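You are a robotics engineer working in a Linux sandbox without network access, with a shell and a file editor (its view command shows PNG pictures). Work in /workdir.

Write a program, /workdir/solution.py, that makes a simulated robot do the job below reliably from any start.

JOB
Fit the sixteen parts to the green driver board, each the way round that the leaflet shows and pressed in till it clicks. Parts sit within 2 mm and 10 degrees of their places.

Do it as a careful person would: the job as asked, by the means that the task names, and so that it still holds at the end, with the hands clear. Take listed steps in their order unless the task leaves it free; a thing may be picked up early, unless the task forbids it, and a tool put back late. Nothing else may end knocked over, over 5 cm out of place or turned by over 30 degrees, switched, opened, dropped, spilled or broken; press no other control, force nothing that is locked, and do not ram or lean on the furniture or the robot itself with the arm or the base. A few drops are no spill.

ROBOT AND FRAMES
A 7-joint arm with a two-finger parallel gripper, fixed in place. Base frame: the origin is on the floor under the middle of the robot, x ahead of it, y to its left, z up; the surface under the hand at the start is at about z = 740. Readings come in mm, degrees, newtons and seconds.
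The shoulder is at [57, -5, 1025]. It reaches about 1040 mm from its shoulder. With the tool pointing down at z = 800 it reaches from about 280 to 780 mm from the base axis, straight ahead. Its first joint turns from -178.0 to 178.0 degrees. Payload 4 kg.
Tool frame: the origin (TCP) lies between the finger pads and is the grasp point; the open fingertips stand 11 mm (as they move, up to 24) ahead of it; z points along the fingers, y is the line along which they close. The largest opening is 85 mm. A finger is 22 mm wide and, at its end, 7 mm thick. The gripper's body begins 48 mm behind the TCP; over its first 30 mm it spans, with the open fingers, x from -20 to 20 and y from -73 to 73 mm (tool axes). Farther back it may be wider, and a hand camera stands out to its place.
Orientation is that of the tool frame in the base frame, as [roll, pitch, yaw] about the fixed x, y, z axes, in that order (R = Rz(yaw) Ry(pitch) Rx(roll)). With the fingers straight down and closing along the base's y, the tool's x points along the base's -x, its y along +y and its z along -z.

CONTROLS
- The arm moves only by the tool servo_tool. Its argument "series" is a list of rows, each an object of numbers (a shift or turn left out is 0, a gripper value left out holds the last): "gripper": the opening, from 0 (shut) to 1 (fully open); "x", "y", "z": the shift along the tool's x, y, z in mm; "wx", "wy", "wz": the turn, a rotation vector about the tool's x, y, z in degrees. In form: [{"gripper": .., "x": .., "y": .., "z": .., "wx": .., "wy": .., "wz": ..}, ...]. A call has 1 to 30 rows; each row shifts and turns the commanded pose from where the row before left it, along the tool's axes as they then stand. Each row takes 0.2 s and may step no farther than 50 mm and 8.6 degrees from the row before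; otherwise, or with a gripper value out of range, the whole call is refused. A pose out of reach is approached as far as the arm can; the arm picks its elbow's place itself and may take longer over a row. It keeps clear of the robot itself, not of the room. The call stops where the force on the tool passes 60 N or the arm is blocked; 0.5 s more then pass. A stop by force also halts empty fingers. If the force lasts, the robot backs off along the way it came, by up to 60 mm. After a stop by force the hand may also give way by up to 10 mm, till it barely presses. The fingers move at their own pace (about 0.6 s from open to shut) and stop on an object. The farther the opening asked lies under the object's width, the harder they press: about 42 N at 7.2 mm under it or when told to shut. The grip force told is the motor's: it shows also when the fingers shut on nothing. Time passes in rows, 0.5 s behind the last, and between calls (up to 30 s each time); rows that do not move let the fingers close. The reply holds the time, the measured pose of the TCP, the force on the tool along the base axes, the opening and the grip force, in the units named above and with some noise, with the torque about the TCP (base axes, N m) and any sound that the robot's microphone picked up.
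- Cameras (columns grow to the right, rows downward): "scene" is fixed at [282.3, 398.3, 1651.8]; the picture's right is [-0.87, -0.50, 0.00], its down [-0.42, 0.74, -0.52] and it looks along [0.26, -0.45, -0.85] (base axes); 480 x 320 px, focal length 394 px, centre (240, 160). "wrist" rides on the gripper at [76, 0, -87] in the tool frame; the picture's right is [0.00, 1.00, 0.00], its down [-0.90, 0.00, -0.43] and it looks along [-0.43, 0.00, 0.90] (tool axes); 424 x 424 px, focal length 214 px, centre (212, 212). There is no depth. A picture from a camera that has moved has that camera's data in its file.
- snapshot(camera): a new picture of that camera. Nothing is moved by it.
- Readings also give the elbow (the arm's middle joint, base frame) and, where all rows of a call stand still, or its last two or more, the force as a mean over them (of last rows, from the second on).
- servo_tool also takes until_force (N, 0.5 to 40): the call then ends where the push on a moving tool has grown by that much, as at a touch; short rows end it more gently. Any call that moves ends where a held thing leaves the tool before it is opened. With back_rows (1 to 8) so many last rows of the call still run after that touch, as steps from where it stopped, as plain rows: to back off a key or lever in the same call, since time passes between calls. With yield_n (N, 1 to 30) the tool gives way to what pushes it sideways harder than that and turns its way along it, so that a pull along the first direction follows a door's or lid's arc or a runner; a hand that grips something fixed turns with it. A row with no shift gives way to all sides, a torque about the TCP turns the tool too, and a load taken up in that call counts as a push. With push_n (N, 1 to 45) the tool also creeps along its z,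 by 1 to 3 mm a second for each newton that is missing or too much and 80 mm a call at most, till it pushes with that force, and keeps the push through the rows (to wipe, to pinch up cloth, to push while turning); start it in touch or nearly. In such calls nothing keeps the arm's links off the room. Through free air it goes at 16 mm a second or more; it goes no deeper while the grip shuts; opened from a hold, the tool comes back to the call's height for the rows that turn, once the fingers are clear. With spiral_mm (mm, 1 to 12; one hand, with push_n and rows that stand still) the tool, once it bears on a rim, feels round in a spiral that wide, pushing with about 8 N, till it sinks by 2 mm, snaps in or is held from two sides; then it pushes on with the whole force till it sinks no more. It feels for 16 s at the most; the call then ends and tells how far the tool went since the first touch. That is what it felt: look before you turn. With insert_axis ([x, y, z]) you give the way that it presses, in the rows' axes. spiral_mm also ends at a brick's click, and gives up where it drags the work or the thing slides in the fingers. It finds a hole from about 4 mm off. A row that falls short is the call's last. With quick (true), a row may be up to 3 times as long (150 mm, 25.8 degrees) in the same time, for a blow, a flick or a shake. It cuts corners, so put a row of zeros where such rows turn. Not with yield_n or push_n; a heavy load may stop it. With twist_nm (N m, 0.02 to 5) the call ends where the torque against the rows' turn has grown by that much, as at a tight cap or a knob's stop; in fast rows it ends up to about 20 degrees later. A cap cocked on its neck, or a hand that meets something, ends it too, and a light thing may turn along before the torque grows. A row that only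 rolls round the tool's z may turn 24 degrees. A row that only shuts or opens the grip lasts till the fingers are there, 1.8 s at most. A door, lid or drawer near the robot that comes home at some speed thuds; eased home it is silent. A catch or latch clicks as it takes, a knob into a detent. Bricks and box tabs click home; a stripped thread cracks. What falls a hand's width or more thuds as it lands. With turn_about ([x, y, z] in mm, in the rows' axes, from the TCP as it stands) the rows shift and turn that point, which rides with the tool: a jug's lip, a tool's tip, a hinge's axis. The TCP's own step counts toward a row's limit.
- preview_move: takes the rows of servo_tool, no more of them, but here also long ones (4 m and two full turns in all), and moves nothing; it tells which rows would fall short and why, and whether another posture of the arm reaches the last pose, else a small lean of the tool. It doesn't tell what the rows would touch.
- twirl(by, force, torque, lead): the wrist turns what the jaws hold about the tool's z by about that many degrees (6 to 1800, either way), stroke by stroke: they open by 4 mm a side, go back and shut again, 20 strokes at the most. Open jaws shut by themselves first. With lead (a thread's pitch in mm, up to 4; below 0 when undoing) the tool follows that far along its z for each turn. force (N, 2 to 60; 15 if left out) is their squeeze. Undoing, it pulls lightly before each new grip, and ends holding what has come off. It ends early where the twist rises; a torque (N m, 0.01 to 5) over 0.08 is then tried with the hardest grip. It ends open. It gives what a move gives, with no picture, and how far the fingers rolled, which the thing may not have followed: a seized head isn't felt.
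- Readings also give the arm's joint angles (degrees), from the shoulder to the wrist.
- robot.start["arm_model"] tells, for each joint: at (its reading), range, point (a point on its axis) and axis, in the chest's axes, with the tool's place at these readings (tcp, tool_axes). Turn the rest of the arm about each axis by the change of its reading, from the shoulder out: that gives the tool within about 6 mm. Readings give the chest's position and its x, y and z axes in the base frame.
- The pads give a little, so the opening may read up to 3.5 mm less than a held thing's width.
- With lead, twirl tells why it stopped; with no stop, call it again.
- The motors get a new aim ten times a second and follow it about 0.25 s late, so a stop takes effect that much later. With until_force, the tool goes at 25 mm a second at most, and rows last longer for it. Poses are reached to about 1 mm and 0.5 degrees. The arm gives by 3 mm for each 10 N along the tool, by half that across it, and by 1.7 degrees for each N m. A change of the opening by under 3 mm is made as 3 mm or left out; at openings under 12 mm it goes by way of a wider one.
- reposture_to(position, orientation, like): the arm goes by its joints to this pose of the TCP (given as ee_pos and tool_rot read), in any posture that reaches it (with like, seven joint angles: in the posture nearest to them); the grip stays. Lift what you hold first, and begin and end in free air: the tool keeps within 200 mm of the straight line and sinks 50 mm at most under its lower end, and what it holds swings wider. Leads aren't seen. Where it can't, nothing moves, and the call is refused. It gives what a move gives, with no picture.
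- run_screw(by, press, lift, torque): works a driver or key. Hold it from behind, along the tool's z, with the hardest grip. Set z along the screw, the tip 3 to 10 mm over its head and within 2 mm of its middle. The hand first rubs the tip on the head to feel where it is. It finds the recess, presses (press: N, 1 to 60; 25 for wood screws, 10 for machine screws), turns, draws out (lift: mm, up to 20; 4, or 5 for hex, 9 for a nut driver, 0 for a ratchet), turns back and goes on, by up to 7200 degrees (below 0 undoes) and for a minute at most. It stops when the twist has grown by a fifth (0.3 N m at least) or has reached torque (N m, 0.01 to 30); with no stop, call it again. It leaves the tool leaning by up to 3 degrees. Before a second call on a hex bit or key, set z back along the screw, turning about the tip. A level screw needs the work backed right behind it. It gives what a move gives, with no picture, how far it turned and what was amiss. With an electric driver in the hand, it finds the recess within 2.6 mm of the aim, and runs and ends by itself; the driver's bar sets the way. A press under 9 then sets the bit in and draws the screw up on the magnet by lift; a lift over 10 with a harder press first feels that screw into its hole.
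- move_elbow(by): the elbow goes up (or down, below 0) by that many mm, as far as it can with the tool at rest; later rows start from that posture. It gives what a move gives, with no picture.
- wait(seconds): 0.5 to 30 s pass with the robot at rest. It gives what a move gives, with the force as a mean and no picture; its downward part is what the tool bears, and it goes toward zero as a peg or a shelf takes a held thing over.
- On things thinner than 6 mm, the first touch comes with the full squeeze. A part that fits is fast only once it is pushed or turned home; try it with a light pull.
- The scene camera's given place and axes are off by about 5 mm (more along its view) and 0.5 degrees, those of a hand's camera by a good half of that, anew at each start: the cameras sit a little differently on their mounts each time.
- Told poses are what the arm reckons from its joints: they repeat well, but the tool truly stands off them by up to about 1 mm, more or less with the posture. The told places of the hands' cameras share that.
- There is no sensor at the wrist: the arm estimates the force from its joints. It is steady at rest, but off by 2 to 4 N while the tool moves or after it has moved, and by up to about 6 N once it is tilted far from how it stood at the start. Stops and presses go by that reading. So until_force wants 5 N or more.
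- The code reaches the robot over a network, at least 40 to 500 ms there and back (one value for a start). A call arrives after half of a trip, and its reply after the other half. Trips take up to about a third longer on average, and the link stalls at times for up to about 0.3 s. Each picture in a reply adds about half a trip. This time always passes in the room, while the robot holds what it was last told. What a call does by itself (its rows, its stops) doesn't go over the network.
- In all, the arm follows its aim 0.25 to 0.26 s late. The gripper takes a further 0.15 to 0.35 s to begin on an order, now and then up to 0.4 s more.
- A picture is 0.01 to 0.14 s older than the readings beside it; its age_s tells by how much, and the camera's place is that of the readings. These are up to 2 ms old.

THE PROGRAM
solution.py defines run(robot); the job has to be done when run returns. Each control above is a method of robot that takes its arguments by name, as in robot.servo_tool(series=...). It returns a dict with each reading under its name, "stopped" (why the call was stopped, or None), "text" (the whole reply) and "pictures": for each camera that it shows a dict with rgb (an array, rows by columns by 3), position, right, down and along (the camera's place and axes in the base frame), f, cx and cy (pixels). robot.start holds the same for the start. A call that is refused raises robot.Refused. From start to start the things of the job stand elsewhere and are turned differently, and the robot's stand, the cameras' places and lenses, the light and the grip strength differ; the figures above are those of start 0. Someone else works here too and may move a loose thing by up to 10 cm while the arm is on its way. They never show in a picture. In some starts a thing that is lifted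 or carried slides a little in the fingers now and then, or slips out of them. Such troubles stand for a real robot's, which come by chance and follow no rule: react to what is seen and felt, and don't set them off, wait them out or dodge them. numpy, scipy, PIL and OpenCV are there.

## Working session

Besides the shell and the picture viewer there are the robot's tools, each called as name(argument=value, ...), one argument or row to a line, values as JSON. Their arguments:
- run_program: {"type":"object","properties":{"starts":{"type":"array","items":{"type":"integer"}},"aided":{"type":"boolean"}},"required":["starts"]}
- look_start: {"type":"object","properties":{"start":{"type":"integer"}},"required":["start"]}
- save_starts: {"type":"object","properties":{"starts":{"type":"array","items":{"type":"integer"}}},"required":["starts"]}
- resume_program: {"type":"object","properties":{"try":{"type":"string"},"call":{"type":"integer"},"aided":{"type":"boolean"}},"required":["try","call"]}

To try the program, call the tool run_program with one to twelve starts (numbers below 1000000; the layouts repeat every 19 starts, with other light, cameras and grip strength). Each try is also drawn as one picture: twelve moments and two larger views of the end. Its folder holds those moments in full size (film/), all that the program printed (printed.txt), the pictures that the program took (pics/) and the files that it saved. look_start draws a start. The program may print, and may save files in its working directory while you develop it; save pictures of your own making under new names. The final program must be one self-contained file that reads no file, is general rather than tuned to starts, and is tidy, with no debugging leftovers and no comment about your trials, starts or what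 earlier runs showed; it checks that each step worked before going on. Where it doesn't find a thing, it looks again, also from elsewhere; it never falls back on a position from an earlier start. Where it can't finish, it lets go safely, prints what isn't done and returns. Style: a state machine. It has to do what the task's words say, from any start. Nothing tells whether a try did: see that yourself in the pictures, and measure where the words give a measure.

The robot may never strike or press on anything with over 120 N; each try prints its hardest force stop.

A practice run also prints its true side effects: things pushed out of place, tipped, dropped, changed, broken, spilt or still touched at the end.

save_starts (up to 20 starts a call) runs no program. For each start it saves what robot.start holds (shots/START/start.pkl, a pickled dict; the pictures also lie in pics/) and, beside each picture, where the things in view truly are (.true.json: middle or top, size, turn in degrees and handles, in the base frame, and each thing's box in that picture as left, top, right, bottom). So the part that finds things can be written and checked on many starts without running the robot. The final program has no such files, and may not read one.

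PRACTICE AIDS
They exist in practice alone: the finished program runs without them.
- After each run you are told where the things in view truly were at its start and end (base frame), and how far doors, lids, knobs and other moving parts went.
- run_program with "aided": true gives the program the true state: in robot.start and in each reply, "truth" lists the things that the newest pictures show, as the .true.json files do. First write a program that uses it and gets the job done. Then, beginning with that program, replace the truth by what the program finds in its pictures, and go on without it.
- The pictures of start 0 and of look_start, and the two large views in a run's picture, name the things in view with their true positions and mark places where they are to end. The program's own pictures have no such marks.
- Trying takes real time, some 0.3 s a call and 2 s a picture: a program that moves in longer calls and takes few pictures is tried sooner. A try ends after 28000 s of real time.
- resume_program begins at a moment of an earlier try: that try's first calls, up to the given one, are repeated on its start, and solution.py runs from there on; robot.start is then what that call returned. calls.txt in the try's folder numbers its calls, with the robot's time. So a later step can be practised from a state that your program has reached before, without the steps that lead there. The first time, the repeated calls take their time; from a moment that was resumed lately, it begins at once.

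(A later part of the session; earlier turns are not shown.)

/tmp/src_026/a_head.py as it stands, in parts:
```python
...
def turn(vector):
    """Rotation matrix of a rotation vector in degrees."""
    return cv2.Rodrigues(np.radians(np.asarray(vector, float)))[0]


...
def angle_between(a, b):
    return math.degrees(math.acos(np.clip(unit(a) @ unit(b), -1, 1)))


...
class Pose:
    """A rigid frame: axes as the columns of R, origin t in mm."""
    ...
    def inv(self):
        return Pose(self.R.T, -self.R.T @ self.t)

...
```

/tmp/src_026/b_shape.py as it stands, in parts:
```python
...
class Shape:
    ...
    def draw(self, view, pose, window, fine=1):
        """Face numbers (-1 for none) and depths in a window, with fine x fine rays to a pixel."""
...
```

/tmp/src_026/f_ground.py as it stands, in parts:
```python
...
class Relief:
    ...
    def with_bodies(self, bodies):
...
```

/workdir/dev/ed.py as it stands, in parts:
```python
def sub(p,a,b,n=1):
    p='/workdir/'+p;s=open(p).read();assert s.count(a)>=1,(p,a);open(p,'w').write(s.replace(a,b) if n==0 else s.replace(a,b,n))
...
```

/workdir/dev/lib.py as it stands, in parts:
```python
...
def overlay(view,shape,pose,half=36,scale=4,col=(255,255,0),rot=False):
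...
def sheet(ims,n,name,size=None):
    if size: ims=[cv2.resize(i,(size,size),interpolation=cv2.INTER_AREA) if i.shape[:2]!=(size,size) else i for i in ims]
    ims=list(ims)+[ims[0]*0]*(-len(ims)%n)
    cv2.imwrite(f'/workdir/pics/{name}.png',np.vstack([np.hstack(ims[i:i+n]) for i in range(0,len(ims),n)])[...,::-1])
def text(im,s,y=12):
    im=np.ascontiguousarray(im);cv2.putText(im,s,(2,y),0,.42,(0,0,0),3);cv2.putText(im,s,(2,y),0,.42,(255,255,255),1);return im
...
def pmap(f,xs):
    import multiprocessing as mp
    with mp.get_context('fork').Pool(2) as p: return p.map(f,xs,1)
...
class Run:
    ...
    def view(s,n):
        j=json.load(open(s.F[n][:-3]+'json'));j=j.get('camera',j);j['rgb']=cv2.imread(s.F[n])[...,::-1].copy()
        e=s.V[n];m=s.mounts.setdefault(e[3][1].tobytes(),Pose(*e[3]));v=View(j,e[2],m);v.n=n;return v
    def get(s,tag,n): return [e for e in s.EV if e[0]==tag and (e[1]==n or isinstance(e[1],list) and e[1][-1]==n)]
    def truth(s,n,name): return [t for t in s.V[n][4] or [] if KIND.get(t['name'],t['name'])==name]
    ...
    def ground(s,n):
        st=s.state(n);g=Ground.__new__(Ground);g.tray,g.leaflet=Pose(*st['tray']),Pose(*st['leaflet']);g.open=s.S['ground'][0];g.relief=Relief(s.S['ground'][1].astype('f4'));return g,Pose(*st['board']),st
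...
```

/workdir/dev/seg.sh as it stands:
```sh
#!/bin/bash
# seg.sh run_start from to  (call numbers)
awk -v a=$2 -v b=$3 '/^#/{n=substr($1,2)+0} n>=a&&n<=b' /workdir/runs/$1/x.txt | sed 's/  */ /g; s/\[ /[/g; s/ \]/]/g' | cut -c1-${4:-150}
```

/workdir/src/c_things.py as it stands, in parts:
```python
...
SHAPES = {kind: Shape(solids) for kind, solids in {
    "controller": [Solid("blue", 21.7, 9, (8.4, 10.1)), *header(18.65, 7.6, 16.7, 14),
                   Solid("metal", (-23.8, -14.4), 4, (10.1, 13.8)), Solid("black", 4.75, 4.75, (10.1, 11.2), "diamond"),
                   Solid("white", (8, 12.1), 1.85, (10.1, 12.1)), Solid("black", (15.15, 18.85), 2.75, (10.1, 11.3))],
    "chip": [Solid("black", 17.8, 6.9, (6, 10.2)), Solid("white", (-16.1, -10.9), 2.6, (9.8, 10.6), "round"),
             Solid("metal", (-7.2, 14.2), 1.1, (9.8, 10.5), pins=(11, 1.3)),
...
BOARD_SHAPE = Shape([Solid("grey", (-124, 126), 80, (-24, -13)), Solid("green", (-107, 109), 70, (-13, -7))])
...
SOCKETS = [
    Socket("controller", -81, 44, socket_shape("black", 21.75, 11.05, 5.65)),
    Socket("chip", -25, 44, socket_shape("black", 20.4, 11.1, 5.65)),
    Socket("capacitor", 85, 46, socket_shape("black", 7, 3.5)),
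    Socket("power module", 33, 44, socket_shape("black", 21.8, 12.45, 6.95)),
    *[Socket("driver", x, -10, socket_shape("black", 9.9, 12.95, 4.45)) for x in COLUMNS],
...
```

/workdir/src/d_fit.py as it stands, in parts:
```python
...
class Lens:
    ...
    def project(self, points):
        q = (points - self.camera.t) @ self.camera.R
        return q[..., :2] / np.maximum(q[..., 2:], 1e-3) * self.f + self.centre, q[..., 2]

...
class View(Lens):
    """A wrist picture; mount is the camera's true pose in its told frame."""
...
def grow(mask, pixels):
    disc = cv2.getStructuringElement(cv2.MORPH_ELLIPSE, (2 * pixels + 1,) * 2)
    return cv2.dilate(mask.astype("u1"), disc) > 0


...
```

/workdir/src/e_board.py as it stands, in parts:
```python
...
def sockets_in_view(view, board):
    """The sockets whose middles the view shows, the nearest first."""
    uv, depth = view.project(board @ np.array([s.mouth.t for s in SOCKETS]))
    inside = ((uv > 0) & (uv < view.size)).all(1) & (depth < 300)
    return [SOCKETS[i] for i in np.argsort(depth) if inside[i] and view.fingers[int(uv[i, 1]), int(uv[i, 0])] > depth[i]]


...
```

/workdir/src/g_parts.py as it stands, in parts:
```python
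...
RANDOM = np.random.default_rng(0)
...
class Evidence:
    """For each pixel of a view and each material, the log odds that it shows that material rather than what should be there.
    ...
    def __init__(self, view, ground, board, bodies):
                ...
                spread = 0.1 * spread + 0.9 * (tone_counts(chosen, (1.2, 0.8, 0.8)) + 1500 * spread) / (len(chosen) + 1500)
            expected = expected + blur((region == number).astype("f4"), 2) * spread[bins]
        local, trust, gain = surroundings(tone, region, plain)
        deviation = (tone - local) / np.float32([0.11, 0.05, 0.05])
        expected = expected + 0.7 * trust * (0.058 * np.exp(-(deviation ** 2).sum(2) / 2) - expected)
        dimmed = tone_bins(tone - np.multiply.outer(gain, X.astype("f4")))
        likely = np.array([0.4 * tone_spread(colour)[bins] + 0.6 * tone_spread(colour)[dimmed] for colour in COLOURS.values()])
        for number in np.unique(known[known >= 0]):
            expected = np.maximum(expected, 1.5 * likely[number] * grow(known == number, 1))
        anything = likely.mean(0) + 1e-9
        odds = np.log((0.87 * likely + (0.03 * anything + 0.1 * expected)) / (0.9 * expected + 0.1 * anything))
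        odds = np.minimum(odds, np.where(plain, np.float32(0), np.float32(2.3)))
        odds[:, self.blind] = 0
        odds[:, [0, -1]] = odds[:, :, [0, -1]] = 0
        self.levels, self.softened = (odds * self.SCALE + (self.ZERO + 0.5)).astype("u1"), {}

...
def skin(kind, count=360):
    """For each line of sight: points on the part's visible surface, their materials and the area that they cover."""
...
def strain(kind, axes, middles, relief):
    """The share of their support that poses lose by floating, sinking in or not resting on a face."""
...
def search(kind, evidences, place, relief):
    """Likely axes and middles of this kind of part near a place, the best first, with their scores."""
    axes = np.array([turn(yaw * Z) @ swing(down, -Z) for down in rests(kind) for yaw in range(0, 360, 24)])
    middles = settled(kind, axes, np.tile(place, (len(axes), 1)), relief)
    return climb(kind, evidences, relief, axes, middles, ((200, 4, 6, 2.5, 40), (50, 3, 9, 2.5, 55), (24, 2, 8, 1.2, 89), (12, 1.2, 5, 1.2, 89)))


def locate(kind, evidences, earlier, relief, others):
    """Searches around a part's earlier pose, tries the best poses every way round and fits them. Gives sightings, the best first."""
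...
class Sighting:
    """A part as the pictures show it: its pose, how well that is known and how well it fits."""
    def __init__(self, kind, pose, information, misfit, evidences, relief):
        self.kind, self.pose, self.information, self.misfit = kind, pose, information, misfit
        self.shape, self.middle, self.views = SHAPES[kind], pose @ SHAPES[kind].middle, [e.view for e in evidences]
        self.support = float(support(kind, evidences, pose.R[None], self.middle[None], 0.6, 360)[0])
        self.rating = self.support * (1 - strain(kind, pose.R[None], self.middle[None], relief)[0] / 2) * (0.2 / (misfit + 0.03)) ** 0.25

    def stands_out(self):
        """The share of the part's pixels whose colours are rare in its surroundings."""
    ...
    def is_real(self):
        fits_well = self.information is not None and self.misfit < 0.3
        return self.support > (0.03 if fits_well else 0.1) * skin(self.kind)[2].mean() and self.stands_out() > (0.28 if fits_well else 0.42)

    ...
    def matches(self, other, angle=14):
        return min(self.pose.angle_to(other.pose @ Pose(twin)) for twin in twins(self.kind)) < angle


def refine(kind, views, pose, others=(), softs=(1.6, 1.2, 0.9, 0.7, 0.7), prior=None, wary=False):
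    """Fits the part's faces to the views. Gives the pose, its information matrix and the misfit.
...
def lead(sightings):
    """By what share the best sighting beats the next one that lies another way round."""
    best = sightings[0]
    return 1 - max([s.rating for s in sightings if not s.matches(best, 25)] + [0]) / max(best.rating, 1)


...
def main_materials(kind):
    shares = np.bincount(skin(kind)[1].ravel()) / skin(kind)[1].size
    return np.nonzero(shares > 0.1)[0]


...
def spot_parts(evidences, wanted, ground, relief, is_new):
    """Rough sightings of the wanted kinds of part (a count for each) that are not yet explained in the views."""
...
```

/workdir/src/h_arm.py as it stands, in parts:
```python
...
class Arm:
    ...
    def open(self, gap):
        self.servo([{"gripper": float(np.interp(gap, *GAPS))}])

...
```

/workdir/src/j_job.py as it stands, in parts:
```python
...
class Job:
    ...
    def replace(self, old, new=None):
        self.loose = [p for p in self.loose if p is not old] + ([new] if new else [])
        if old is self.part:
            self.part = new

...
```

```bash
cd /workdir && cat > dev/r7.py <<'E'
import re,glob,sys,collections
rows=[]
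for f in sorted(sum((glob.glob(f'runs/{r}_start*/x.txt') for r in sys.argv[1:]),[])):
    for l in open(f):
        m=re.match(r"#\d+ t\d+ INSPECT \('([a-z ]+)'",l)
        if m: kind=m[1]
        if re.match(r'#\d+ t\d+ INSERT',l): cur=dict(k=kind,st={},ok=False);rows.append(cur)
        m=re.search(r'bear (\d+) .*depth (\S+)/(\S+)',l)
        if m:
            if 'snap' in l: cur['ok']=True;cur['at']=m[1]
            elif not cur['ok']: cur['st'][int(m[1])]=(float(m[2]),float(m[3]))
for k in sorted({r['k'] for r in rows}):
    for ok in(1,0):
        x=[r for r in rows if r['k']==k and r['ok']==ok]
        if x and k!='driver': print(k,'ok' if ok else 'no',*['%.1f/%.1f'%r['st'][F]+('@'+r['at'] if ok else '') for r in x for F in(15,17) if F in r['st']])
E
python3 dev/r7.py 028
```

```text
capacitor ok
capacitor no 0.8/1.4 1.3/1.9
chip no 2.9/2.1 3.4/3.7 2.2/2.8 1.1/1.7 0.8/1.8 -0.5/1.1
controller ok 0.7/0.9@24
controller no 2.8/3.6 -0.3/1.7 2.1/2.3 0.3/1.5 -0.9/0.8
plug ok 2.1/2.7@24 -0.4/1.4@24 0.5/1.8@24 1.2/1.3@24 1.6/2.6@24 2.5/3.6@24 1.1/2.8@24 1.0/2.1@24 1.5/2.2@3 -18.2/-17.6@24 1.5/1.8@24 2.8/3.7@24 1.4/2.6@31 1.7/2.0@3 1.4/2.0@31 2.5/2.7@24
plug no 0.7/1.0 -0.2/0.7 0.6/0.9 1.3/1.2 1.2/1.9 -0.7/0.3 2.2/1.7 0.6/0.4
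power module ok -0.6/-0.5@24 1.2/1.3@24
power module no 2.6/3.0 2.7/3.6 2.7/3.9 3.9/3.7
red fuse ok 2.5/3.1@24 2.7/2.2@24 2.0/0.5@24
red fuse no 0.8/-1.1 2.2/0.8
relay ok 0.8/2.6@24 0.5/2.4@24 3.0/3.5@24 2.5/3.3@24 3.6/3.8@24 1.4/1.4@24 0.9/-0.2@24 3.1/2.9@24 3.4/2.6@24 1.3/2.3@24 3.1/3.4@24
relay no -0.5/1.2 1.3/1.1 0.8/1.2
yellow fuse ok 2.6/2.2@24 -2.5/0.3@24 2.2/2.4@24 1.5/2.1@24
```

```bash
cd /workdir && cat dev/p2.py dev/p3.py; cat dev/p9.py; cat dev/ed.py
```

```text
from lib import *
def f(s):
    D,b,vs,G,socks,rel,close=world(s);out=[];rng=np.random.default_rng(s)
    for (name,P),views in close.items():
        k=KIND[name]
        if len(sys.argv)>1 and k not in sys.argv[1:]:continue
        P=np.array(P);T=([t for t in D['truth'] if t['name']==name and np.allclose(t['centre'],P)]+[None])[0];t0=time.process_time()
        E=[Evidence(v,G,b,socks) for v in views];t1=time.process_time()
        c=search(k,E,P+rng.normal(0,3,3),rel);t2=time.process_time()
        res=[(x.rating,x.support,x.misfit,pk(x.pose)) for x in locate(k,E,Pose(c[0][0],c[1][0]-c[0][0]@SHAPES[k].middle),rel,socks)];t3=time.process_time();q=Pose(*res[0][3])
        out.append(dict(s=s,k=k,P=P,T=T,res=res,dt=(t1-t0,t2-t1,t3-t2),ims=[overlay(v,SHAPES[k],q,half=int(SHAPES[k].radius*214/v.project(q.t)[1]+6),scale=3) for v in views]))
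    return out
R=[r for o in pmap(f,sorted(DATA)) for r in o];pickle.dump(R,open('dev/p2.pkl','wb'))
print(np.mean([r['dt'] for r in R],0))
from lib import *
R=pickle.load(open('dev/p2.pkl','rb'));bad=[];import collections;st=collections.defaultdict(list)
for r in R:
    k=r['k'];q=Pose(*r['res'][0][3]);T=r['T'];tilt=angle_between(q.R[:,2],Z);e=q@SHAPES[k].middle-r['P']
    dt=tilt-T['tilt'] if T else 0;dy=0
    if T and T['tilt']<30:
        per=180 if k=='relay' else 360;dy=(math.degrees(math.atan2(q.R[1,0],q.R[0,0]))-T['yaw']+per/2)%per-per/2
    sym=lambda a,b:min(a.angle_to(b),a.angle_to(b@Pose(turn(180*Z))) if k=='relay' or 'fuse' in k else 999)
    alt=max([x[0] for x in r['res'][1:] if sym(q,Pose(*x[3]))>20]+[0])
    if (T and np.linalg.norm(e)>3.5) or abs(dt)>5 or abs(dy)>6: bad.append(r);print(r['s'],k,e,'tilt',round(tilt),T and T['tilt'],round(dy),[np.round(x[:3],2).tolist() for x in r['res']])
    elif T: st[k].append((*e,dt,dy,r['res'][0][0],r['res'][0][0]-r['res'][0][1],r['res'][0][2],(r['res'][0][0]-alt)/r['res'][0][0]))
for k,v in st.items(): v=np.array(v);print(k[:6],len(v),'sd',v[:,:5].std(0),'z',v[:,2].mean().round(1),'score',np.percentile(v[:,5],[0,50]).round(),'gain',v[:,6].mean().round(),'mis',np.percentile(v[:,7],[50,100]),'margin',np.percentile(v[:,8],[0,10,50]))
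if bad: sheet([text(cv2.resize(i,(150,150)),'%d %s'%(r['s'],r['k'])) for r in bad[:24] for i in (r['ims']*3)[:3]],9,'a')
from lib import *
import collections
def f(s):
    D,b,vs,G,socks,rel,close=world(s);t0=time.process_time();want=collections.Counter(k.kind for k in SOCKETS);found=[]
    for rnd in range(3):
        E=[Evidence(v,G,b,socks+[(x.shape,x.pose) for x in found]) for v in vs];new=spot_parts(E,want,G,rel,lambda p:not any(map(p.overlaps,found)));found+=new;want-=collections.Counter(x.kind for x in new)
        if not want or not new:break
    T=[(KIND[n],np.array(P)) for n,P in close];msg=[];st=[];ims=[]
    for k,P in T:
        d=min([np.linalg.norm((x.middle-P)[:2]) for x in found if x.kind==k]+[999])
        if d>17: msg.append('MISS %s %s'%(k,P));ims+=[text(overlay(e.view,SHAPES[k],Pose(t=P-SHAPES[k].middle),half=30,scale=3,col=(0,0,0)),'%d miss %s'%(s,k)) for e in showing(E,P,2)]
    for x in found:
        d=min([np.linalg.norm((x.middle-P)[:2]) for k,P in T if x.kind==k]+[999]);r=x.support/skin(x.kind)[2].mean();so=x.stands_out()
        if d>17: msg.append('FALSE %s %s %.2f so%.2f'%(x.kind,x.middle.round(),r,so));ims+=[text(overlay(e.view,x.shape,x.pose,half=30,scale=3),'%d false %s'%(s,x.kind)) for e in showing(E,x.middle,2)]
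        else: st.append((x.kind,d,r,so))
    print(s,rnd,round(time.process_time()-t0,1),*msg,flush=True);return st,ims
R=pmap(f,sorted(DATA));S=[x for r in R for x in r[0]]
for k in SHAPES: print(k,np.percentile([x[1] for x in S if x[0]==k],[50,100]),np.percentile([x[2] for x in S if x[0]==k],[0,10,50]),np.percentile([x[3] for x in S if x[0]==k],[0,10,50]))
sheet([i for r in R for i in r[1]][:48],8,'a')
def sub(p,a,b,n=1):
    p='/workdir/'+p;s=open(p).read();assert s.count(a)>=1,(p,a);open(p,'w').write(s.replace(a,b) if n==0 else s.replace(a,b,n))
def between(p,a,b,new):
    p='/workdir/'+p;s=open(p).read();i=s.index(a);j=s.index(b,i) if b else len(s);open(p,'w').write(s[:i]+new+s[j:])
```

```bash
cd /workdir && dev/seg.sh 028_start3 728 760; dev/seg.sh 028_start5 620 660;  dev/seg.sh 028_start14 972 1010; dev/seg.sh 028_start3 255 300
```

```text
#733 t1047 CHOOSE 
#733 t1047 INSPECT ('plug', 9)
 study plug 2 [716.5 120.2 767.5] tilt90 sup409 mis0.56 lead0.15 so0.90
 study plug 3 [720.2 120.4 762.4] tilt120 sup480 mis0.38 lead0.10 so0.99
 study plug 4 [720.2 120.5 762.5] tilt120 sup516 mis0.36 lead0.15 so0.99
 study plug 5 [720.4 120.6 763.] tilt117 sup522 mis0.39 lead0.07 so0.97
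 study plug 6 [720.7 120.3 761.8] tilt113 sup456 mis0.26 lead0.03 so0.97
#754 t1090 PICK 
 grasp 21.4 w20.0 s5.0 tilt+44
 cannot [756. 148.5 823.] -30 [-12.8 61.3 -51.1 80.3 77.5 40.8 89.5] -> [698. 125.8 810.] +44 row 6, 7, 8, 9 (row 6: joint 4 at its end (1 is at the s
 #759 seen [0.2 0.4 -0.] sup370 mis0.10
#622 t1033 ALIGN 
 #625 hand [0.1 0.2 0.5] [0. -0.1 0.1] gap 13.3
 local [0.1 -0.5 0.1] [-0. -0.1 -0.] n8 mis0.16
 offset [0.3 -0.9 4.8] [0.3 -0. 0.5]
#628 t1041 INSERT 
 #630 bear 5 [0.3 -0.2] depth 1.7/1.2 [0.3 0.4 0.] F [1. -0.1 5.1] g12.7 
 #631 bear 8 [0. -0.1] depth 2.1/1.6 [0.3 0.4 0.] F [2.5 -0.1 7.2] g12.7 
 #632 bear 15 [-0.1 0.] depth 2.2/1.7 [0.4 0.5 0.1] F [4.2 -0.3 15.] g12.7 
 #633 bear 24 [0.1 0.2] depth 2.5/2.0 [0.3 0.4 0.1] F [7.5 -1.2 23.7] g12.7 
 #634 bear 31 [0.2 0.2] depth 2.8/2.3 [0.4 0.5 0.1] F [8.9 -1.7 29.9] g12.7 
 #635 bear 3 [0.8 0.2] depth 2.7/2.1 [0.2 0.1 0.] F [3.8 -0.3 1.2] g12.7 
#635 t1059 RELEASE 
#638 t1064 VERIFY 
 local [0.5 -0.1 0.1] [-0.1 -0.1 -0.1] n9 mis0.25
 #641 seen [-0.4 -0.6 -1.4] [-2.3 -0.1 1.4] sup26 mis0.16
#641 t1065 PRESS 
 #644 servo [523.8 57.5 814.4] F [-1.6 0.6 2.6] gap 0.0 stopped in row 6: TOUCH 
 #645 bear 6 height 4.7 F [1.7 -0.9 5.7] g0.0 
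 #646 bear 22 height 3.5 F [5.7 -2. 21.8] g0.0 
 #647 bear 32 height -1.4 F [10.1 -0.9 33.] g0.0 snap 
 #648 bear 3 height -0.2 F [1.4 -0.9 1.4] g0.0 
#650 t1084 VERIFY 
 local [0.5 0.5 0.1] [-0.1 -0.2 -0.1] n9 mis0.22
#653 t1086 CHOOSE 
#653 t1086 INSPECT ('plug', 10)
 study plug 2 [590.1 211. 765.5] tilt1 sup571 mis0.20 lead0.15 so1.00
 study plug 3 [590. 211.1 765.3] tilt0 sup666 mis0.20 lead0.18 so1.00
#975 t1795 INSERT 
 #977 bear 5 [-1.3 -1.] depth 2.1/0.7 [-0.3 1. 0.2] F [1.2 -1.4 4.4] g19.5 tip2.9 
 #978 bear 8 [-1.6 -0.9] depth 2.0/0.7 [0.1 1.2 0.2] F [0.4 -2.4 8.6] g19.5 tip2.9 
 #979 bear 15 [-1.9 -0.7] depth 2.2/0.8 [0.3 1.3 0.] F [2.2 -3.6 15.1] g19.5 tip2.9 
 #980 bear 24 [-1.4 -0.7] depth 3.7/2.4 [0.5 1.6 -0.1] F [3.8 -4. 23.7] g19.5 tip2.9 
 #981 bear 31 [-1.5 -0.7] depth 4.0/2.7 [0.9 1.8 -0.1] F [5.3 -4.5 30.4] g19.5 tip2.9 
 #982 bear 3 [-2.8 -0.7] depth 2.4/1.1 [-0.2 1.2 0.3] F [-0.2 -0.8 2.1] g19.5 tip2.9 
#982 t1816 RELEASE 
#986 t1823 VERIFY 
 local [0.6 -0.6 0.1] [-0.1 0. 0.2] n9 mis0.10
 #988 seen [-0.7 -1. -1.9] [-8.8 2.9 1.2] sup-676 mis0.36
#988 t1824 PRESS 
 #992 bear 6 height -11.1 F [1.4 -0.9 5.9] g0.0 tip2.9 
 #993 bear 3 height -13.1 F [3.4 -0.6 3.3] g0.0 
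#995 t1839 VERIFY 
 local [-0. -0.1 0.2] [-0. 0. 0.] n9 mis0.16
 #997 seen [-0.3 0.6 -1.] [8.8 -0.5 -0.7] sup-225 mis0.31
#997 t1841 INSPECT ('red fuse', 13)
 study red fuse 2 [520.1 84.6 766.8] tilt81 sup352 mis0.91 lead0.15 so0.98
 study red fuse 3 [520.3 84.7 766.] tilt88 sup274 mis0.68 lead1.00 so0.98
 study red fuse 4 [520.4 84.8 766.] tilt88 sup320 mis0.58 lead1.00 so0.98
 study red fuse 5 [520.3 84.7 765.9] tilt87 sup361 mis0.50 lead1.00 so0.98
 study red fuse 6 [520.3 84.7 765.9] tilt88 sup355 mis0.46 lead0.99 so0.99
#257 t390 ALIGN 
 #260 hand [-0.4 0.1 -0.4] [1.9 -0. 2.1] gap 15.7
 local [-0.7 0.1 -0.1] [-0.1 -0.1 -0.] n8 mis0.13
 offset [-0.3 -0.3 4.6] [-0.2 -0.3 -1.2]
#263 t397 INSERT 
 #265 bear 5 [0.8 0.2] depth -1.0/-0.4 [-0.5 0. -0.3] F [-1.4 0.1 4.] g15.7 
 #266 bear 8 [-0.2 0.3] depth 0.7/1.3 [-0.7 -0.2 -0.] F [0.4 -1.2 7.5] g15.7 
 #267 bear 15 [-0.2 0.2] depth 0.8/1.4 [-0.5 -0.1 -0.1] F [2. -1.6 14.9] g15.7 
 #268 bear 24 [-0.4 0.3] depth 0.9/1.5 [-0. 0.2 -0.3] F [2.6 -1. 24.] g15.7 
 #269 bear 3 [-0. 0.3] depth 0.0/0.6 [-0.9 -0.2 0.1] F [-0.3 -0.6 2.6] g15.7 
 #273 hand [-0.6 0.1 -0.4] [0.3 0.3 -0.4] gap 15.7
 local [-0.5 0.1 0.2] [-0.2 -0. -0.1] n8 mis0.10
 offset [0.3 -0.2 13.3] [-1.3 -0.6 3.]
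#273 t413 ALIGN 
 #275 hand [-0.5 0.1 -0.4] [0.2 0.3 -0.6] gap 15.7
 local [-0.5 -0.1 0.1] [-0.1 -0.1 -0.1] n8 mis0.14
 offset [1.1 0.3 4.4] [0. -0.1 0.3]
#277 t418 INSERT 
 #279 bear 5 [0.9 0.1] depth 0.0/0.7 [0.1 -0.1 -0.2] F [-0.4 -1.3 5.3] g15.7 
 #280 bear 8 [0.2 0.2] depth 0.9/1.5 [0.2 0.1 -0.1] F [-2. -0.8 6.2] g15.7 
 #281 bear 15 [0.3 0.1] depth 1.3/1.9 [0.5 0.1 -0.2] F [-0.3 -1.7 15.9] g15.7 
 #282 bear 24 [0.3 0.1] depth 1.4/2.0 [0.9 0.2 -0.3] F [0.6 -2. 23.4] g15.7 
 #283 bear 31 [-0.1 0.7] depth 4.2/4.8 [1.2 0.2 -0.1] F [2.6 -1.6 29.9] g15.7 
 #284 bear 3 [-0.1 0.7] depth 4.0/4.7 [0.1 0. 0.3] F [-2. -0.1 2.6] g15.7 
#284 t435 RELEASE 
#287 t439 VERIFY 
 local [-0.5 -0. 0.] [-0.1 -0. -0.1] n7 mis0.09
 #290 seen [0.4 -0.2 -4.5] [-9.5 0.5 1.1] sup643 mis0.14
#290 t440 PRESS 
 #293 servo [556.8 -5.7 824.8] F [-0.1 -0.4 1.9] gap 0.0 stopped in row 6: TOUCH 
 #294 bear 6 height 4.4 F [0.4 0.6 6.5] g0.0 
 #295 bear 22 height 3.7 F [-0.7 -0.1 20.6] g0.0 
 #296 bear 32 height 2.4 F [-3.8 0.2 31.4] g0.0 
 #297 bear 3 height 3.1 F [-0.2 -0.6 3.7] g0.0 
#299 t457 VERIFY 
 local [0.1 0.1 0.3] [0.1 0. 0.2] n8 mis0.07
 #301 seen [0.8 -0.1 -0.9] [0.6 0.9 -1.2] sup168 mis0.16
```

```bash
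cd /workdir && cat > dev/s1.py <<'E'
exec(open('dev/lib.py').read())
# replays of "study" on parts on the board
CASES=[('028_start12',172),('028_start12',189),('028_start12',201),('028_start3',607),('028_start3',614),('028_start3',754),('028_start12',1097),('028_start14',1020),('028_start12',1118)]
def one(c):
    R=Run(c[0]);out=[]
    S=[e for e in R.EV if e[0]=='study' and e[1][-1]<=c[1]];e=S[-1];e=[x for x in S if x[1][0]==e[1][0] and x[2]==S[-1][2]][-1]
    G,B,st=R.ground(e[1][0]);kind=e[2];views=[R.view(n) for n in e[1]]
    prev=[x for x in R.EV if x[0] in('study','verify') and x[2]==kind and x[1][-1]<=e[1][0]][-1];earlier=Pose(*prev[3])
    bodies=[(s.shape,B@s.mouth) for s in SOCKETS]+[(SHAPES[SOCKETS[i].kind],B@Pose(*p)) for i,p in st['fitted'].items()]
    rel=G.relief.with_bodies([(BOARD_SHAPE,B)]+bodies);E=[Evidence(v,G,B,bodies) for v in views]
    r=locate(kind,E,earlier,rel,bodies);T=sum((R.truth(n,kind) for n in e[1][-1:]),[]);t=min(T,key=lambda t:np.linalg.norm(t['centre']-r[0].middle)) if T else None
    s='%s %s %s truth %s tilt %s\n'%(c,kind,e[1],t and t['centre'],t and t.get('tilt'))
    for x in r: s+='     %s tilt%d sup%d mis%.2f rat%d so%.2f real%d lead%.2f\n'%(x.middle,angle_between(x.pose.R[:,2],Z),x.support,x.misfit,x.rating,x.stands_out(),x.is_real(),lead(r))
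    return s,[overlay(v,SHAPES[kind],r[0].pose,half=40,scale=2) for v in (views*3)[:4]]
O=pmap(one,CASES);print(''.join(o[0] for o in O));sheet([i for o in O for i in o[1]],8,'a')
E
python3 dev/s1.py
```

```text
('028_start12', 172) chip [165, 168, 172] truth [473.0, -60.0, 779.0] tilt 23
     [469.69 -68.54 782.87] tilt69 sup-146 mis0.94 rat-96 so0.54 real0 lead1.00
     [467.28 -68.32 784.37] tilt100 sup-158 mis0.99 rat-102 so0.53 real0 lead1.00
     [467.72 -69.68 782.83] tilt94 sup-173 mis0.88 rat-115 so0.58 real0 lead1.00
('028_start12', 189) chip [182, 185, 189] truth [471.0, -64.0, 779.0] tilt 24
     [471.98 -63.59 779.  ] tilt23 sup-157 mis0.27 rat-140 so0.65 real0 lead1.00
     [471.99 -63.58 778.99] tilt23 sup-198 mis0.59 rat-148 so0.64 real0 lead1.00
     [473.48 -54.85 782.07] tilt77 sup-242 mis0.75 rat-167 so0.52 real0 lead1.00
('028_start12', 201) chip [193, 197, 201] truth [471.0, -64.0, 779.0] tilt 24
     [474.6  -57.58 774.29] tilt71 sup-132 mis0.65 rat-95 so0.53 real0 lead1.00
     [471.51 -63.42 778.1 ] tilt16 sup-136 mis0.68 rat-97 so0.61 real0 lead1.00
     [473.57 -59.8  773.57] tilt118 sup-185 mis0.69 rat-131 so0.54 real0 lead1.00
('028_start3', 607) plug [597, 600, 607] truth [735.0, 89.0, 780.0] tilt 2
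     [736.04  89.89 781.26] tilt98 sup77 mis0.56 rat58 so0.94 real1 lead0.38
     [735.91  92.5  779.15] tilt82 sup44 mis0.43 rat36 so0.87 real1 lead0.38
     [736.27  89.54 782.06] tilt86 sup31 mis0.45 rat25 so0.95 real0 lead0.38
('028_start3', 614) plug [610, 614] truth [735.0, 89.0, 780.0] tilt 2
     [738.93  96.9  776.32] tilt142 sup17 mis0.59 rat13 so0.85 real0 lead1.00
     [736.31  91.81 783.09] tilt158 sup-34 mis0.37 rat-28 so0.81 real0 lead1.00
     [734.95  89.52 780.66] tilt2 sup-73 mis0.15 rat-75 so0.99 real0 lead1.00
('028_start3', 754) plug [736, 740, 744, 747, 750, 754] truth [736.0, 89.0, 776.0] tilt 1
     [897.1   13.57 781.55] tilt117 sup-20 mis0.60 rat-15 so0.38 real0 lead1.00
     [898.11  13.48 779.61] tilt62 sup-34 mis0.65 rat-24 so0.41 real0 lead1.00
     [899.63  13.15 778.8 ] tilt62 sup-38 mis0.68 rat-27 so0.39 real0 lead1.00
('028_start12', 1097) red fuse [1078, 1082, 1085, 1089, 1093, 1097] truth [508.0, 23.0, 768.0] tilt 87
     [ 555.91 -257.23  763.1 ] tilt146 sup-9 mis9.00 rat-3 so0.00 real0 lead1.00
     [ 554.43 -260.9   758.79] tilt0 sup-11 mis9.00 rat-4 so0.00 real0 lead1.00
     [ 555.91 -257.23  763.1 ] tilt33 sup-13 mis9.00 rat-4 so0.00 real0 lead1.00
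('028_start14', 1020) red fuse [1000, 1004, 1008, 1011, 1015, 1019] truth [520.0, 85.0, 765.0] tilt 88
     [520.35  84.69 765.93] tilt88 sup356 mis0.46 rat279 so0.98 real1 lead0.99
     [520.21  85.01 765.92] tilt106 sup3 mis0.98 rat2 so0.94 real0 lead0.99
     [523.51  71.35 779.38] tilt14 sup-191 mis0.63 rat-141 so0.69 real0 lead0.99
('028_start12', 1118) red fuse [1108, 1111, 1114, 1118] truth [508.0, 23.0, 768.0] tilt 87
     [508.03  23.68 768.06] tilt88 sup299 mis0.25 rat273 so0.88 real1 lead1.00
     [506.96  24.01 767.05] tilt116 sup-25 mis0.70 rat-16 so0.89 real0 lead1.00
```

View /workdir/pics/a.png

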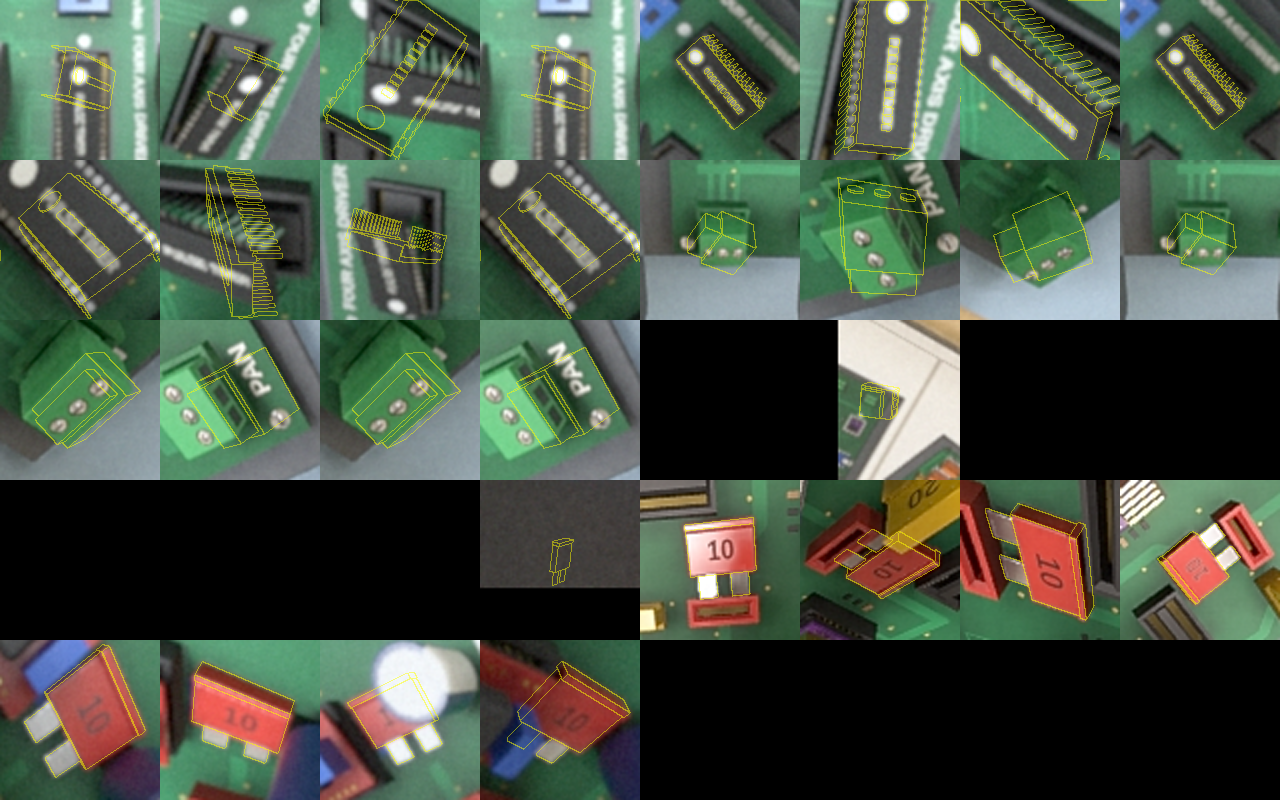

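```bash
cd /workdir && cat > dev/s2.py <<'E'
exec(open('dev/lib.py').read())
# fitted parts treated as unknown: are they spotted and located on the board?
def one(dd):
    R=Run(dd[5:]);out=[];keys=sorted(k for k in R.S if k!='ground');VV=[]
    for n in keys:
        if n in R.V and R.F[n] and not R.get('hand',n) and R.get('local',n): VV.append((n,R.view(n),R.S[n]))
    G,B,st=R.ground(keys[-1])
    for i in (0,1,2,3,4,8,9,10,12):
        s=SOCKETS[i];kind=s.kind
        if len(sys.argv)>1 and kind not in sys.argv[1:]: continue
        vs=[(np.linalg.norm(v.camera.t-Pose(*S['board'])@s.mouth.t),n,v,S) for n,v,S in VV if i in S['fitted'] and s in sockets_in_view(v,Pose(*S['board']))]
        vs=sorted(vs,key=lambda x:x[0])[:3]
        if len(vs)<3: continue
        def bod(S): b=Pose(*S['board']);return [(k.shape,b@k.mouth) for k in SOCKETS]+[(SHAPES[SOCKETS[j].kind],b@Pose(*p)) for j,p in S['fitted'].items() if j!=i]
        E=[Evidence(v,G,Pose(*S['board']),bod(S)) for _,n,v,S in vs];S=vs[0][3];B=Pose(*S['board']);bodies=bod(max(vs,key=lambda x:x[1])[3])
        rel=G.relief.with_bodies([(BOARD_SHAPE,B)]+[b for b in bodies if b[0] is not s.shape]);true=B@Pose(*S['fitted'][i]);mid=true@SHAPES[kind].middle
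        f=spot_parts(E,{kind:1},G,rel,lambda p:(np.abs((B.inv()@p.middle)[:2])<(140,100)).all())
        d=np.linalg.norm(f[0].middle-mid) if f else -1
        r=locate(kind,E,f[0].pose if 0<d<20 else Pose(turn(RANDOM.normal(size=3)*90),mid+RANDOM.normal(size=3)*3)@Pose(t=-SHAPES[kind].middle),rel,bodies);b=r[0]
        T=Sighting(kind,*refine(kind,[e.view for e in E],true,bodies),E,rel)
        out.append((kind,dd[-2:],d,b.matches(T) and np.linalg.norm(b.middle-mid)<2.5,b.is_real(),T.is_real(),T.support/skin(kind)[2].mean(),T.misfit,T.stands_out(),b.support/skin(kind)[2].mean(),b.misfit))
    return out
D=sum(pmap(one,sorted(glob.glob('runs/028*'))),[])
for k in SHAPES:
    x=[d for d in D if d[0]==k]
    if x:
        a=np.array([d[2:] for d in x],float);print(k[:6],len(x),'spot',((a[:,0]>0)&(a[:,0]<20)).sum(),'false',(a[:,0]>20).sum(),'located',a[:,1].sum(),'&real',(a[:,1]*a[:,2]).sum(),'true real',a[:,3].sum(),'sup',np.percentile(a[:,4],[0,50]),'mis',np.percentile(a[:,5],[50,100]),'so',np.percentile(a[:,6],[0,50]))
E
time python3 dev/s2.py
```

```text
contro 6 spot 6 false 0 located 6.0 &real 6.0 true real 6.0 sup [1.45 2.08] mis [0.35 0.65] so [0.98 1.  ]
chip 5 spot 0 false 0 located 0.0 &real 0.0 true real 0.0 sup [-0.29 -0.05] mis [0.38 0.48] so [0.51 0.94]
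capaci 6 spot 4 false 1 located 3.0 &real 3.0 true real 4.0 sup [-0.13  0.48] mis [0.37 0.46] so [0.8  0.97]
power  6 spot 5 false 0 located 6.0 &real 6.0 true real 6.0 sup [0.85 0.99] mis [0.43 0.58] so [0.99 1.  ]
driver 6 spot 6 false 0 located 6.0 &real 6.0 true real 6.0 sup [0.77 0.96] mis [0.55 0.81] so [1. 1.]
plug 18 spot 5 false 2 located 3.0 &real 3.0 true real 7.0 sup [-0.82 -0.03] mis [0.19 0.35] so [0.93 0.99]
yellow 6 spot 0 false 4 located 3.0 &real 1.0 true real 1.0 sup [-1.1  -0.28] mis [0.27 0.37] so [0.98 1.  ]
real	0m27.496s
user	0m51.397s
sys	0m0.846s
```

```bash
cd /workdir && cp -r src bak/028 && python3 - <<'E'
exec(open('dev/ed.py').read())
p='src/g_parts.py'
sub(p,"np.maximum(expected, 1.5 * likely[number] * grow(known == number, 1))","np.maximum(expected, likely[number] * grow(known == number, 1))")
sub(p,"        odds = np.minimum(odds, np.where(plain,","""        on_board = np.isin(region, (4, 5))
        odds[:, on_board] = np.maximum(odds[:, on_board], np.minimum(np.log(likely[:, on_board] / 0.001 + 0.01), 0))
        odds = np.minimum(odds, np.where(plain,""")
sub(p,"""        self.rating = self.support * (1 - strain(kind, pose.R[None], self.middle[None], relief)[0] / 2) * (0.2 / (misfit + 0.03)) ** 0.25
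""","""        self.scale = max(self.support, skin(kind)[2].mean())
        self.rating = self.support + self.scale * (math.log(0.2 / (misfit + 0.03)) / 4 - strain(kind, pose.R[None], self.middle[None], relief)[0] / 2)
""")
sub(p,"""    return 1 - max([s.rating for s in sightings if not s.matches(best, 25)] + [0]) / max(best.rating, 1)""",
"""    return (best.rating - max([s.rating for s in sightings if not s.matches(best, 25)] + [0])) / best.scale""")
E
python3 dev/s2.py
```

```text
contro 6 spot 6 false 0 located 6.0 &real 6.0 true real 6.0 sup [1.5  2.15] mis [0.35 0.65] so [0.98 1.  ]
chip 5 spot 3 false 0 located 4.0 &real 3.0 true real 4.0 sup [0.09 0.33] mis [0.38 0.48] so [0.51 0.94]
capaci 6 spot 4 false 1 located 4.0 &real 3.0 true real 4.0 sup [-0.12  0.51] mis [0.37 0.46] so [0.8  0.97]
power  6 spot 6 false 0 located 6.0 &real 6.0 true real 6.0 sup [0.95 1.12] mis [0.43 0.58] so [0.99 1.  ]
driver 6 spot 6 false 0 located 6.0 &real 6.0 true real 6.0 sup [0.81 0.99] mis [0.55 0.81] so [1. 1.]
plug 18 spot 10 false 3 located 3.0 &real 3.0 true real 12.0 sup [-0.73  0.12] mis [0.19 0.35] so [0.93 0.99]
yellow 6 spot 0 false 4 located 2.0 &real 2.0 true real 2.0 sup [-1.06 -0.2 ] mis [0.27 0.37] so [0.98 1.  ]
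```

```bash
cd /workdir && python3 - <<'E'
s=open('dev/s2.py').read()
s=s.replace("    return out\n","""        def om(e):
            uv=e.view.project(mid)[0].astype(int);lab=SHAPES[kind].draw(e.view,true,(0,0,424,424))[0];m=np.where(lab>=0,SHAPES[kind].material[lab],main_materials(kind)[-1])
            o=e.odds(np.take_along_axis(e.levels,m[None],0)[0]);v=View.__new__(View);v.__dict__=dict(e.view.__dict__);v.rgb=np.dstack([np.clip(-o*110,0,255),np.clip(o*110,0,255),0*o]).astype('u1');return overlay(v,SHAPES[kind],true,half=26,scale=2,col=(255,255,255))
        out[-1]+=([text(x,'%s %.2f %d'%(dd[-2:],out[-1][6],out[-1][3])) for e in E[:2] for x in (overlay(e.view,SHAPES[kind],b.pose,half=26,scale=2),om(e))],)
    return out
""").replace("d[2:] for d in x","d[2:-1] for d in x")+"sheet([i for d in D[:24] for i in d[-1]],12,'a')\n"
open('dev/s2.py','w').write(s)
E
python3 dev/s2.py plug "yellow fuse"
```

```text
plug 18 spot 9 false 3 located 4.0 &real 4.0 true real 12.0 sup [-0.73  0.12] mis [0.19 0.35] so [0.93 0.99]
yellow 6 spot 0 false 4 located 2.0 &real 2.0 true real 2.0 sup [-1.06 -0.2 ] mis [0.27 0.37] so [0.98 1.  ]
```

View /workdir/pics/a.png

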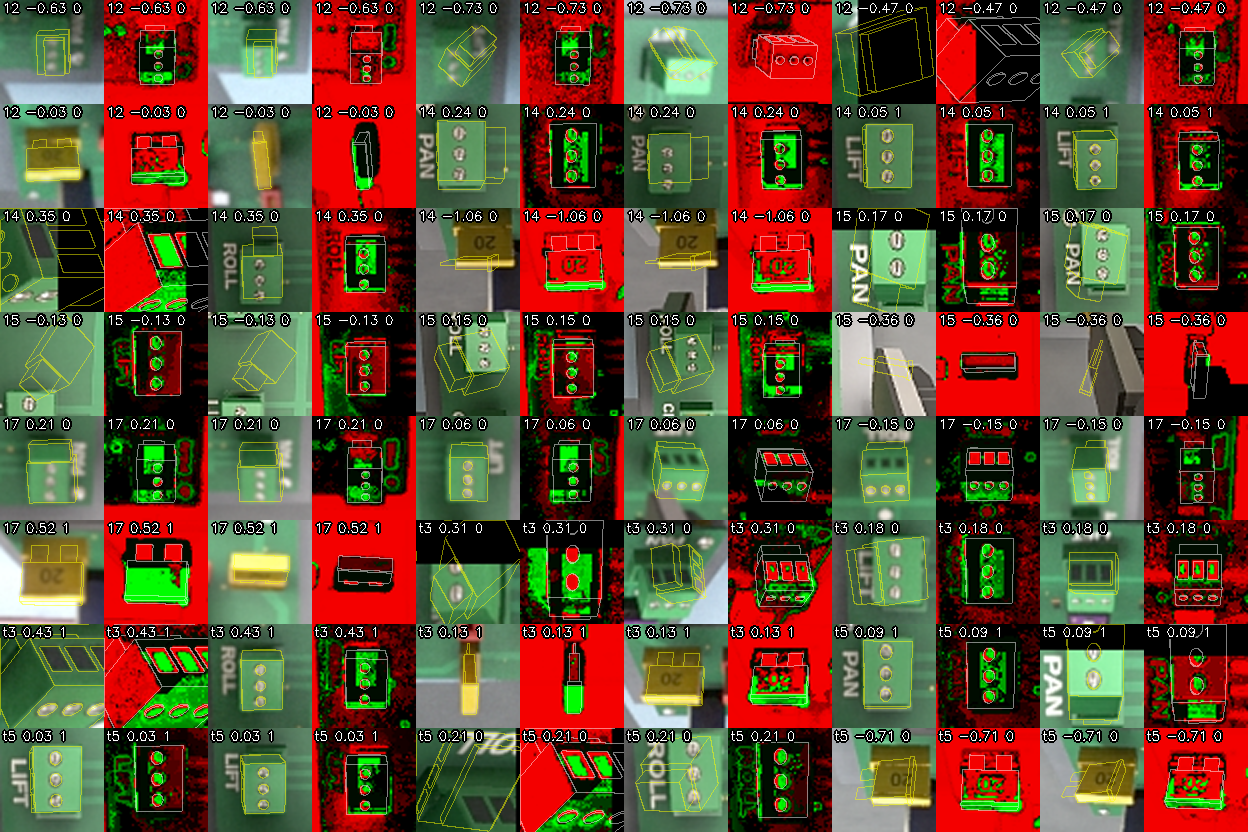

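```bash
cd /workdir && for d in runs/028_*; do awk -v d=${d##*start} '/INSPECT/{k=$0} k~/fuse/ && /grasp |rough |WEIGH|PUT_ASIDE|STAGE|INSERT|LOST|snap/{if($0~/WEIGH/){getline;print d,$0}else print d,$0}' $d/x.txt | sed 's/  */ /g' | cut -c1-70 | tr '\n' '|' | sed 's/| *[0-9]* grasp/\n grasp/g; s/|[0-9]* /| /g'; echo; done; cat dev/r3.py
```

```text
12 grasp None| rough 9.9 w26.0 tilt+19| #975 t1498 PUT_ASIDE 
 grasp 8.4 w18.8 s5.0 tilt+57| #1006 hand [ 0.6 -0.4 -0.1] [ 0.5 0.4 -0.1] gap 19.2| #1014 t1561 INSERT | #1019 bear 24 [-0.1 -0.5] depth 6.4/6.0 [ 1.2 0.9 -0.2] F [ 1.6 0.8
 grasp 9.3 w18.8 s5.0 tilt+51| #1049 hand [ 2.6 -0.5 -1.2] [ 2. 1.3 -1.9] gap 19.2| #1056 t1634 INSERT | #1063 t1651 LOST 
 grasp None| rough None
 grasp None| rough None
 grasp None| rough None
 grasp None| rough None
 grasp None| rough None
 grasp None| rough None
 grasp None| rough None
 grasp None| rough None
 grasp None| rough None
 grasp None| rough None
 grasp None| rough None
 grasp None| rough None
 grasp None| rough None
 grasp None| rough None
 grasp None| rough None
 grasp None| rough None
 grasp None| rough None
 grasp None| rough None
 grasp None| rough None
 grasp None| rough None
 grasp None| rough None
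 grasp None| rough None
 grasp None| rough None|
14 grasp 9.7 w18.8 s2.5 tilt+43| #926 hand [-0.7 -0. 0.5] [-0.8 -0.2 1. ] gap 19.5| #932 t1715 INSERT | #936 bear 15 [0.5 0.5] depth 6.2/6.8 [-0.1 -0.6 -0.1] F [ 1.5 -1.8 
 grasp 9.1 w18.8 s5.0 tilt+51| #967 hand [ 2.5 -0. -1.3] [-0.2 0.5 -0. ] gap 19.5| #975 t1795 INSERT 
 grasp 26.4 w18.8 s2.5 tilt+24| #1029 hand [ 0.1 -0.1 -0.1] [-0.2 0. 0.4] gap 18.7| #1029 t1893 STAGE 
 grasp 9.2 w18.8 s5.0 tilt+42| #1060 hand [-1.1 0.1 0.4] [-0.2 -0.8 0.3] gap 19.1| #1067 t1961 INSERT | #1071 bear 15 [-0.2 0.4] depth 5.7/7.2 [-1.6 0.4 -0.3] F [ 0.3 -3. |
15 grasp 14.5 w18.8 s5.0 tilt-27| #940 hand [-1. 0.1 -1.8] [-1.1 0. 1.8] gap 19.9| #940 t1501 PUT_ASIDE 
 grasp 8.6 w18.8 s5.0 tilt-42| #979 hand [0.1 0. 0.1] [-0.1 -0. 0.1] gap 19.3| #989 t1574 INSERT | #993 bear 15 [0.2 0.4] depth 6.4/6.9 [-0.4 0.2 -0.6] F [ 1.7 -2.5 1
 grasp 8.8 w18.8 s5.0 tilt-40| #1022 hand [-0.6 0.2 -0.7] [-0.6 -0. 1. ] gap 19.6| #1029 t1637 INSERT | #1033 bear 15 [-2. 0.2] depth 4.5/3.4 [ 0.5 1.9 -0.1] F [-2.3 0.6 1|
17 grasp 10.1 w18.8 s5.0 tilt-28| #709 hand [-0.4 0.2 -0.6] [ 0.2 -0.2 -0.5] gap 19.6| #720 t1135 INSERT | #725 bear 24 [0.9 0.4] depth 2.2/4.9 [ 1.6 -1.4 0.3] F [-8.7 0.7 24
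 grasp 8.9 w18.8 s5.0 tilt+50
 grasp None| rough 8.4 w26.0 tilt+0
 grasp 22.9 w18.8 s5.0 tilt+17| rough 9.5 w20.0 tilt-19| #903 t1436 PUT_ASIDE 
 grasp 12.4 w18.8 s5.0 tilt+35| #941 hand [-0.4 0.1 -0.1] [-0.5 -0.2 0.6] gap 19.1| #948 t1502 INSERT | #953 bear 24 [-0.9 0.4] depth 5.8/6.3 [-1.8 -0. -0.1] F [-4.4 0.3 2|
3 grasp 35.9 w18.8 s5.0 tilt+40| #927 hand [0.1 0.1 0.2] [-0.5 0.1 0.4] gap 18.8| #927 t1369 STAGE 
 grasp 20.5 w4.4 s5.0 tilt-45| #955 hand [-0.8 0. -0.8] [-0.3 -0. 0.5] gap 4.5| #955 t1408 STAGE 
 grasp 7.3 w4.4 s5.0 tilt+59| #996 hand [ 0.2 -0.1 -0.1] [ 0.2 0.1 -0.2] gap 5.6| #1003 t1493 INSERT | #1008 bear 24 [0.1 0.1] depth 6.0/6.2 [ 0. -1.5 -0.3] F [ 5.8 -0.5 2
 grasp 9.0 w18.8 s5.0 tilt-42| #1035 hand [-1.1 -0.1 -1.1] [ 0.8 0. -0.9] gap 19.6| #1048 t1549 PUT_ASIDE 
 grasp 9.3 w18.8 s5.0 tilt+50| #1082 hand [ 0.6 -0.1 -0.4] [ 0.5 0.1 -0.5] gap 19.3| #1090 t1601 INSERT | #1095 bear 24 [-0.8 0.1] depth 6.2/5.7 [ 0.9 0.6 -0.3] F [ 2.9 -1.4 |
5 grasp None| rough 9.7 w20.0 tilt-9| #791 t1296 PUT_ASIDE 
 grasp 10.1 w18.8 s5.0 tilt+43| #833 hand [-0.4 0.1 0.2] [-0.6 -0.4 0.6] gap 19.2| #840 t1368 INSERT | #845 bear 24 [0.3 0.8] depth 5.0/5.6 [-0.8 0.3 -0.4] F [ 2.2 -6.5 23
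 grasp 9.5 w18.8 s5.0 tilt+51| #884 hand [ 2.4 0.5 -1.1] [-2.1 1. 2.2] gap 19.5| #898 t1465 INSERT | #903 bear 24 [-0.1 0.9] depth 7.5/6.0 [ 0.8 0.6 -0.1] F [ 2.8 -3.5 2|
exec(open('dev/lib.py').read())
for dd in sorted(glob.glob('runs/028*')):
    R=Run(dd[5:]);H=[e for e in R.EV if e[0]=='hand' and 'fuse' in e[2]];last=None
    for e in H:
        if last is not None and np.allclose(last,e[4][1]): continue
        last=e[4][1];h=Pose(*e[4]);c=h.inv()@np.array([[11,0,pad_tip(19)],[-11,0,pad_tip(19)]]);c=c[np.abs(c[:,1]).argmin()]
        pk_=[x for x in R.EV if x[0]=='pick' and x[1][-1]<e[1]][-1];p=Pose(*pk_[3]);g=R.ground(e[1])[0];t=[x for x in R.truth(pk_[1][-1],e[2])]
        s=np.sign(p.R[2,1]);print(dd[-2:],e[1],e[2][:3],'a%d'%angle_between(h.R[:,2],-Z),'corner y %.1f z %.1f'%(c[1]*s,c[2]),'clear %.1f'%g.relief.clearance(p@SHAPES[e[2]].tips),'z %.1f'%(p@SHAPES[e[2]].middle)[2],'gap',R.V[e[1]][2],p@SHAPES[e[2]].middle-t[0]['centre'] if t else '')
```

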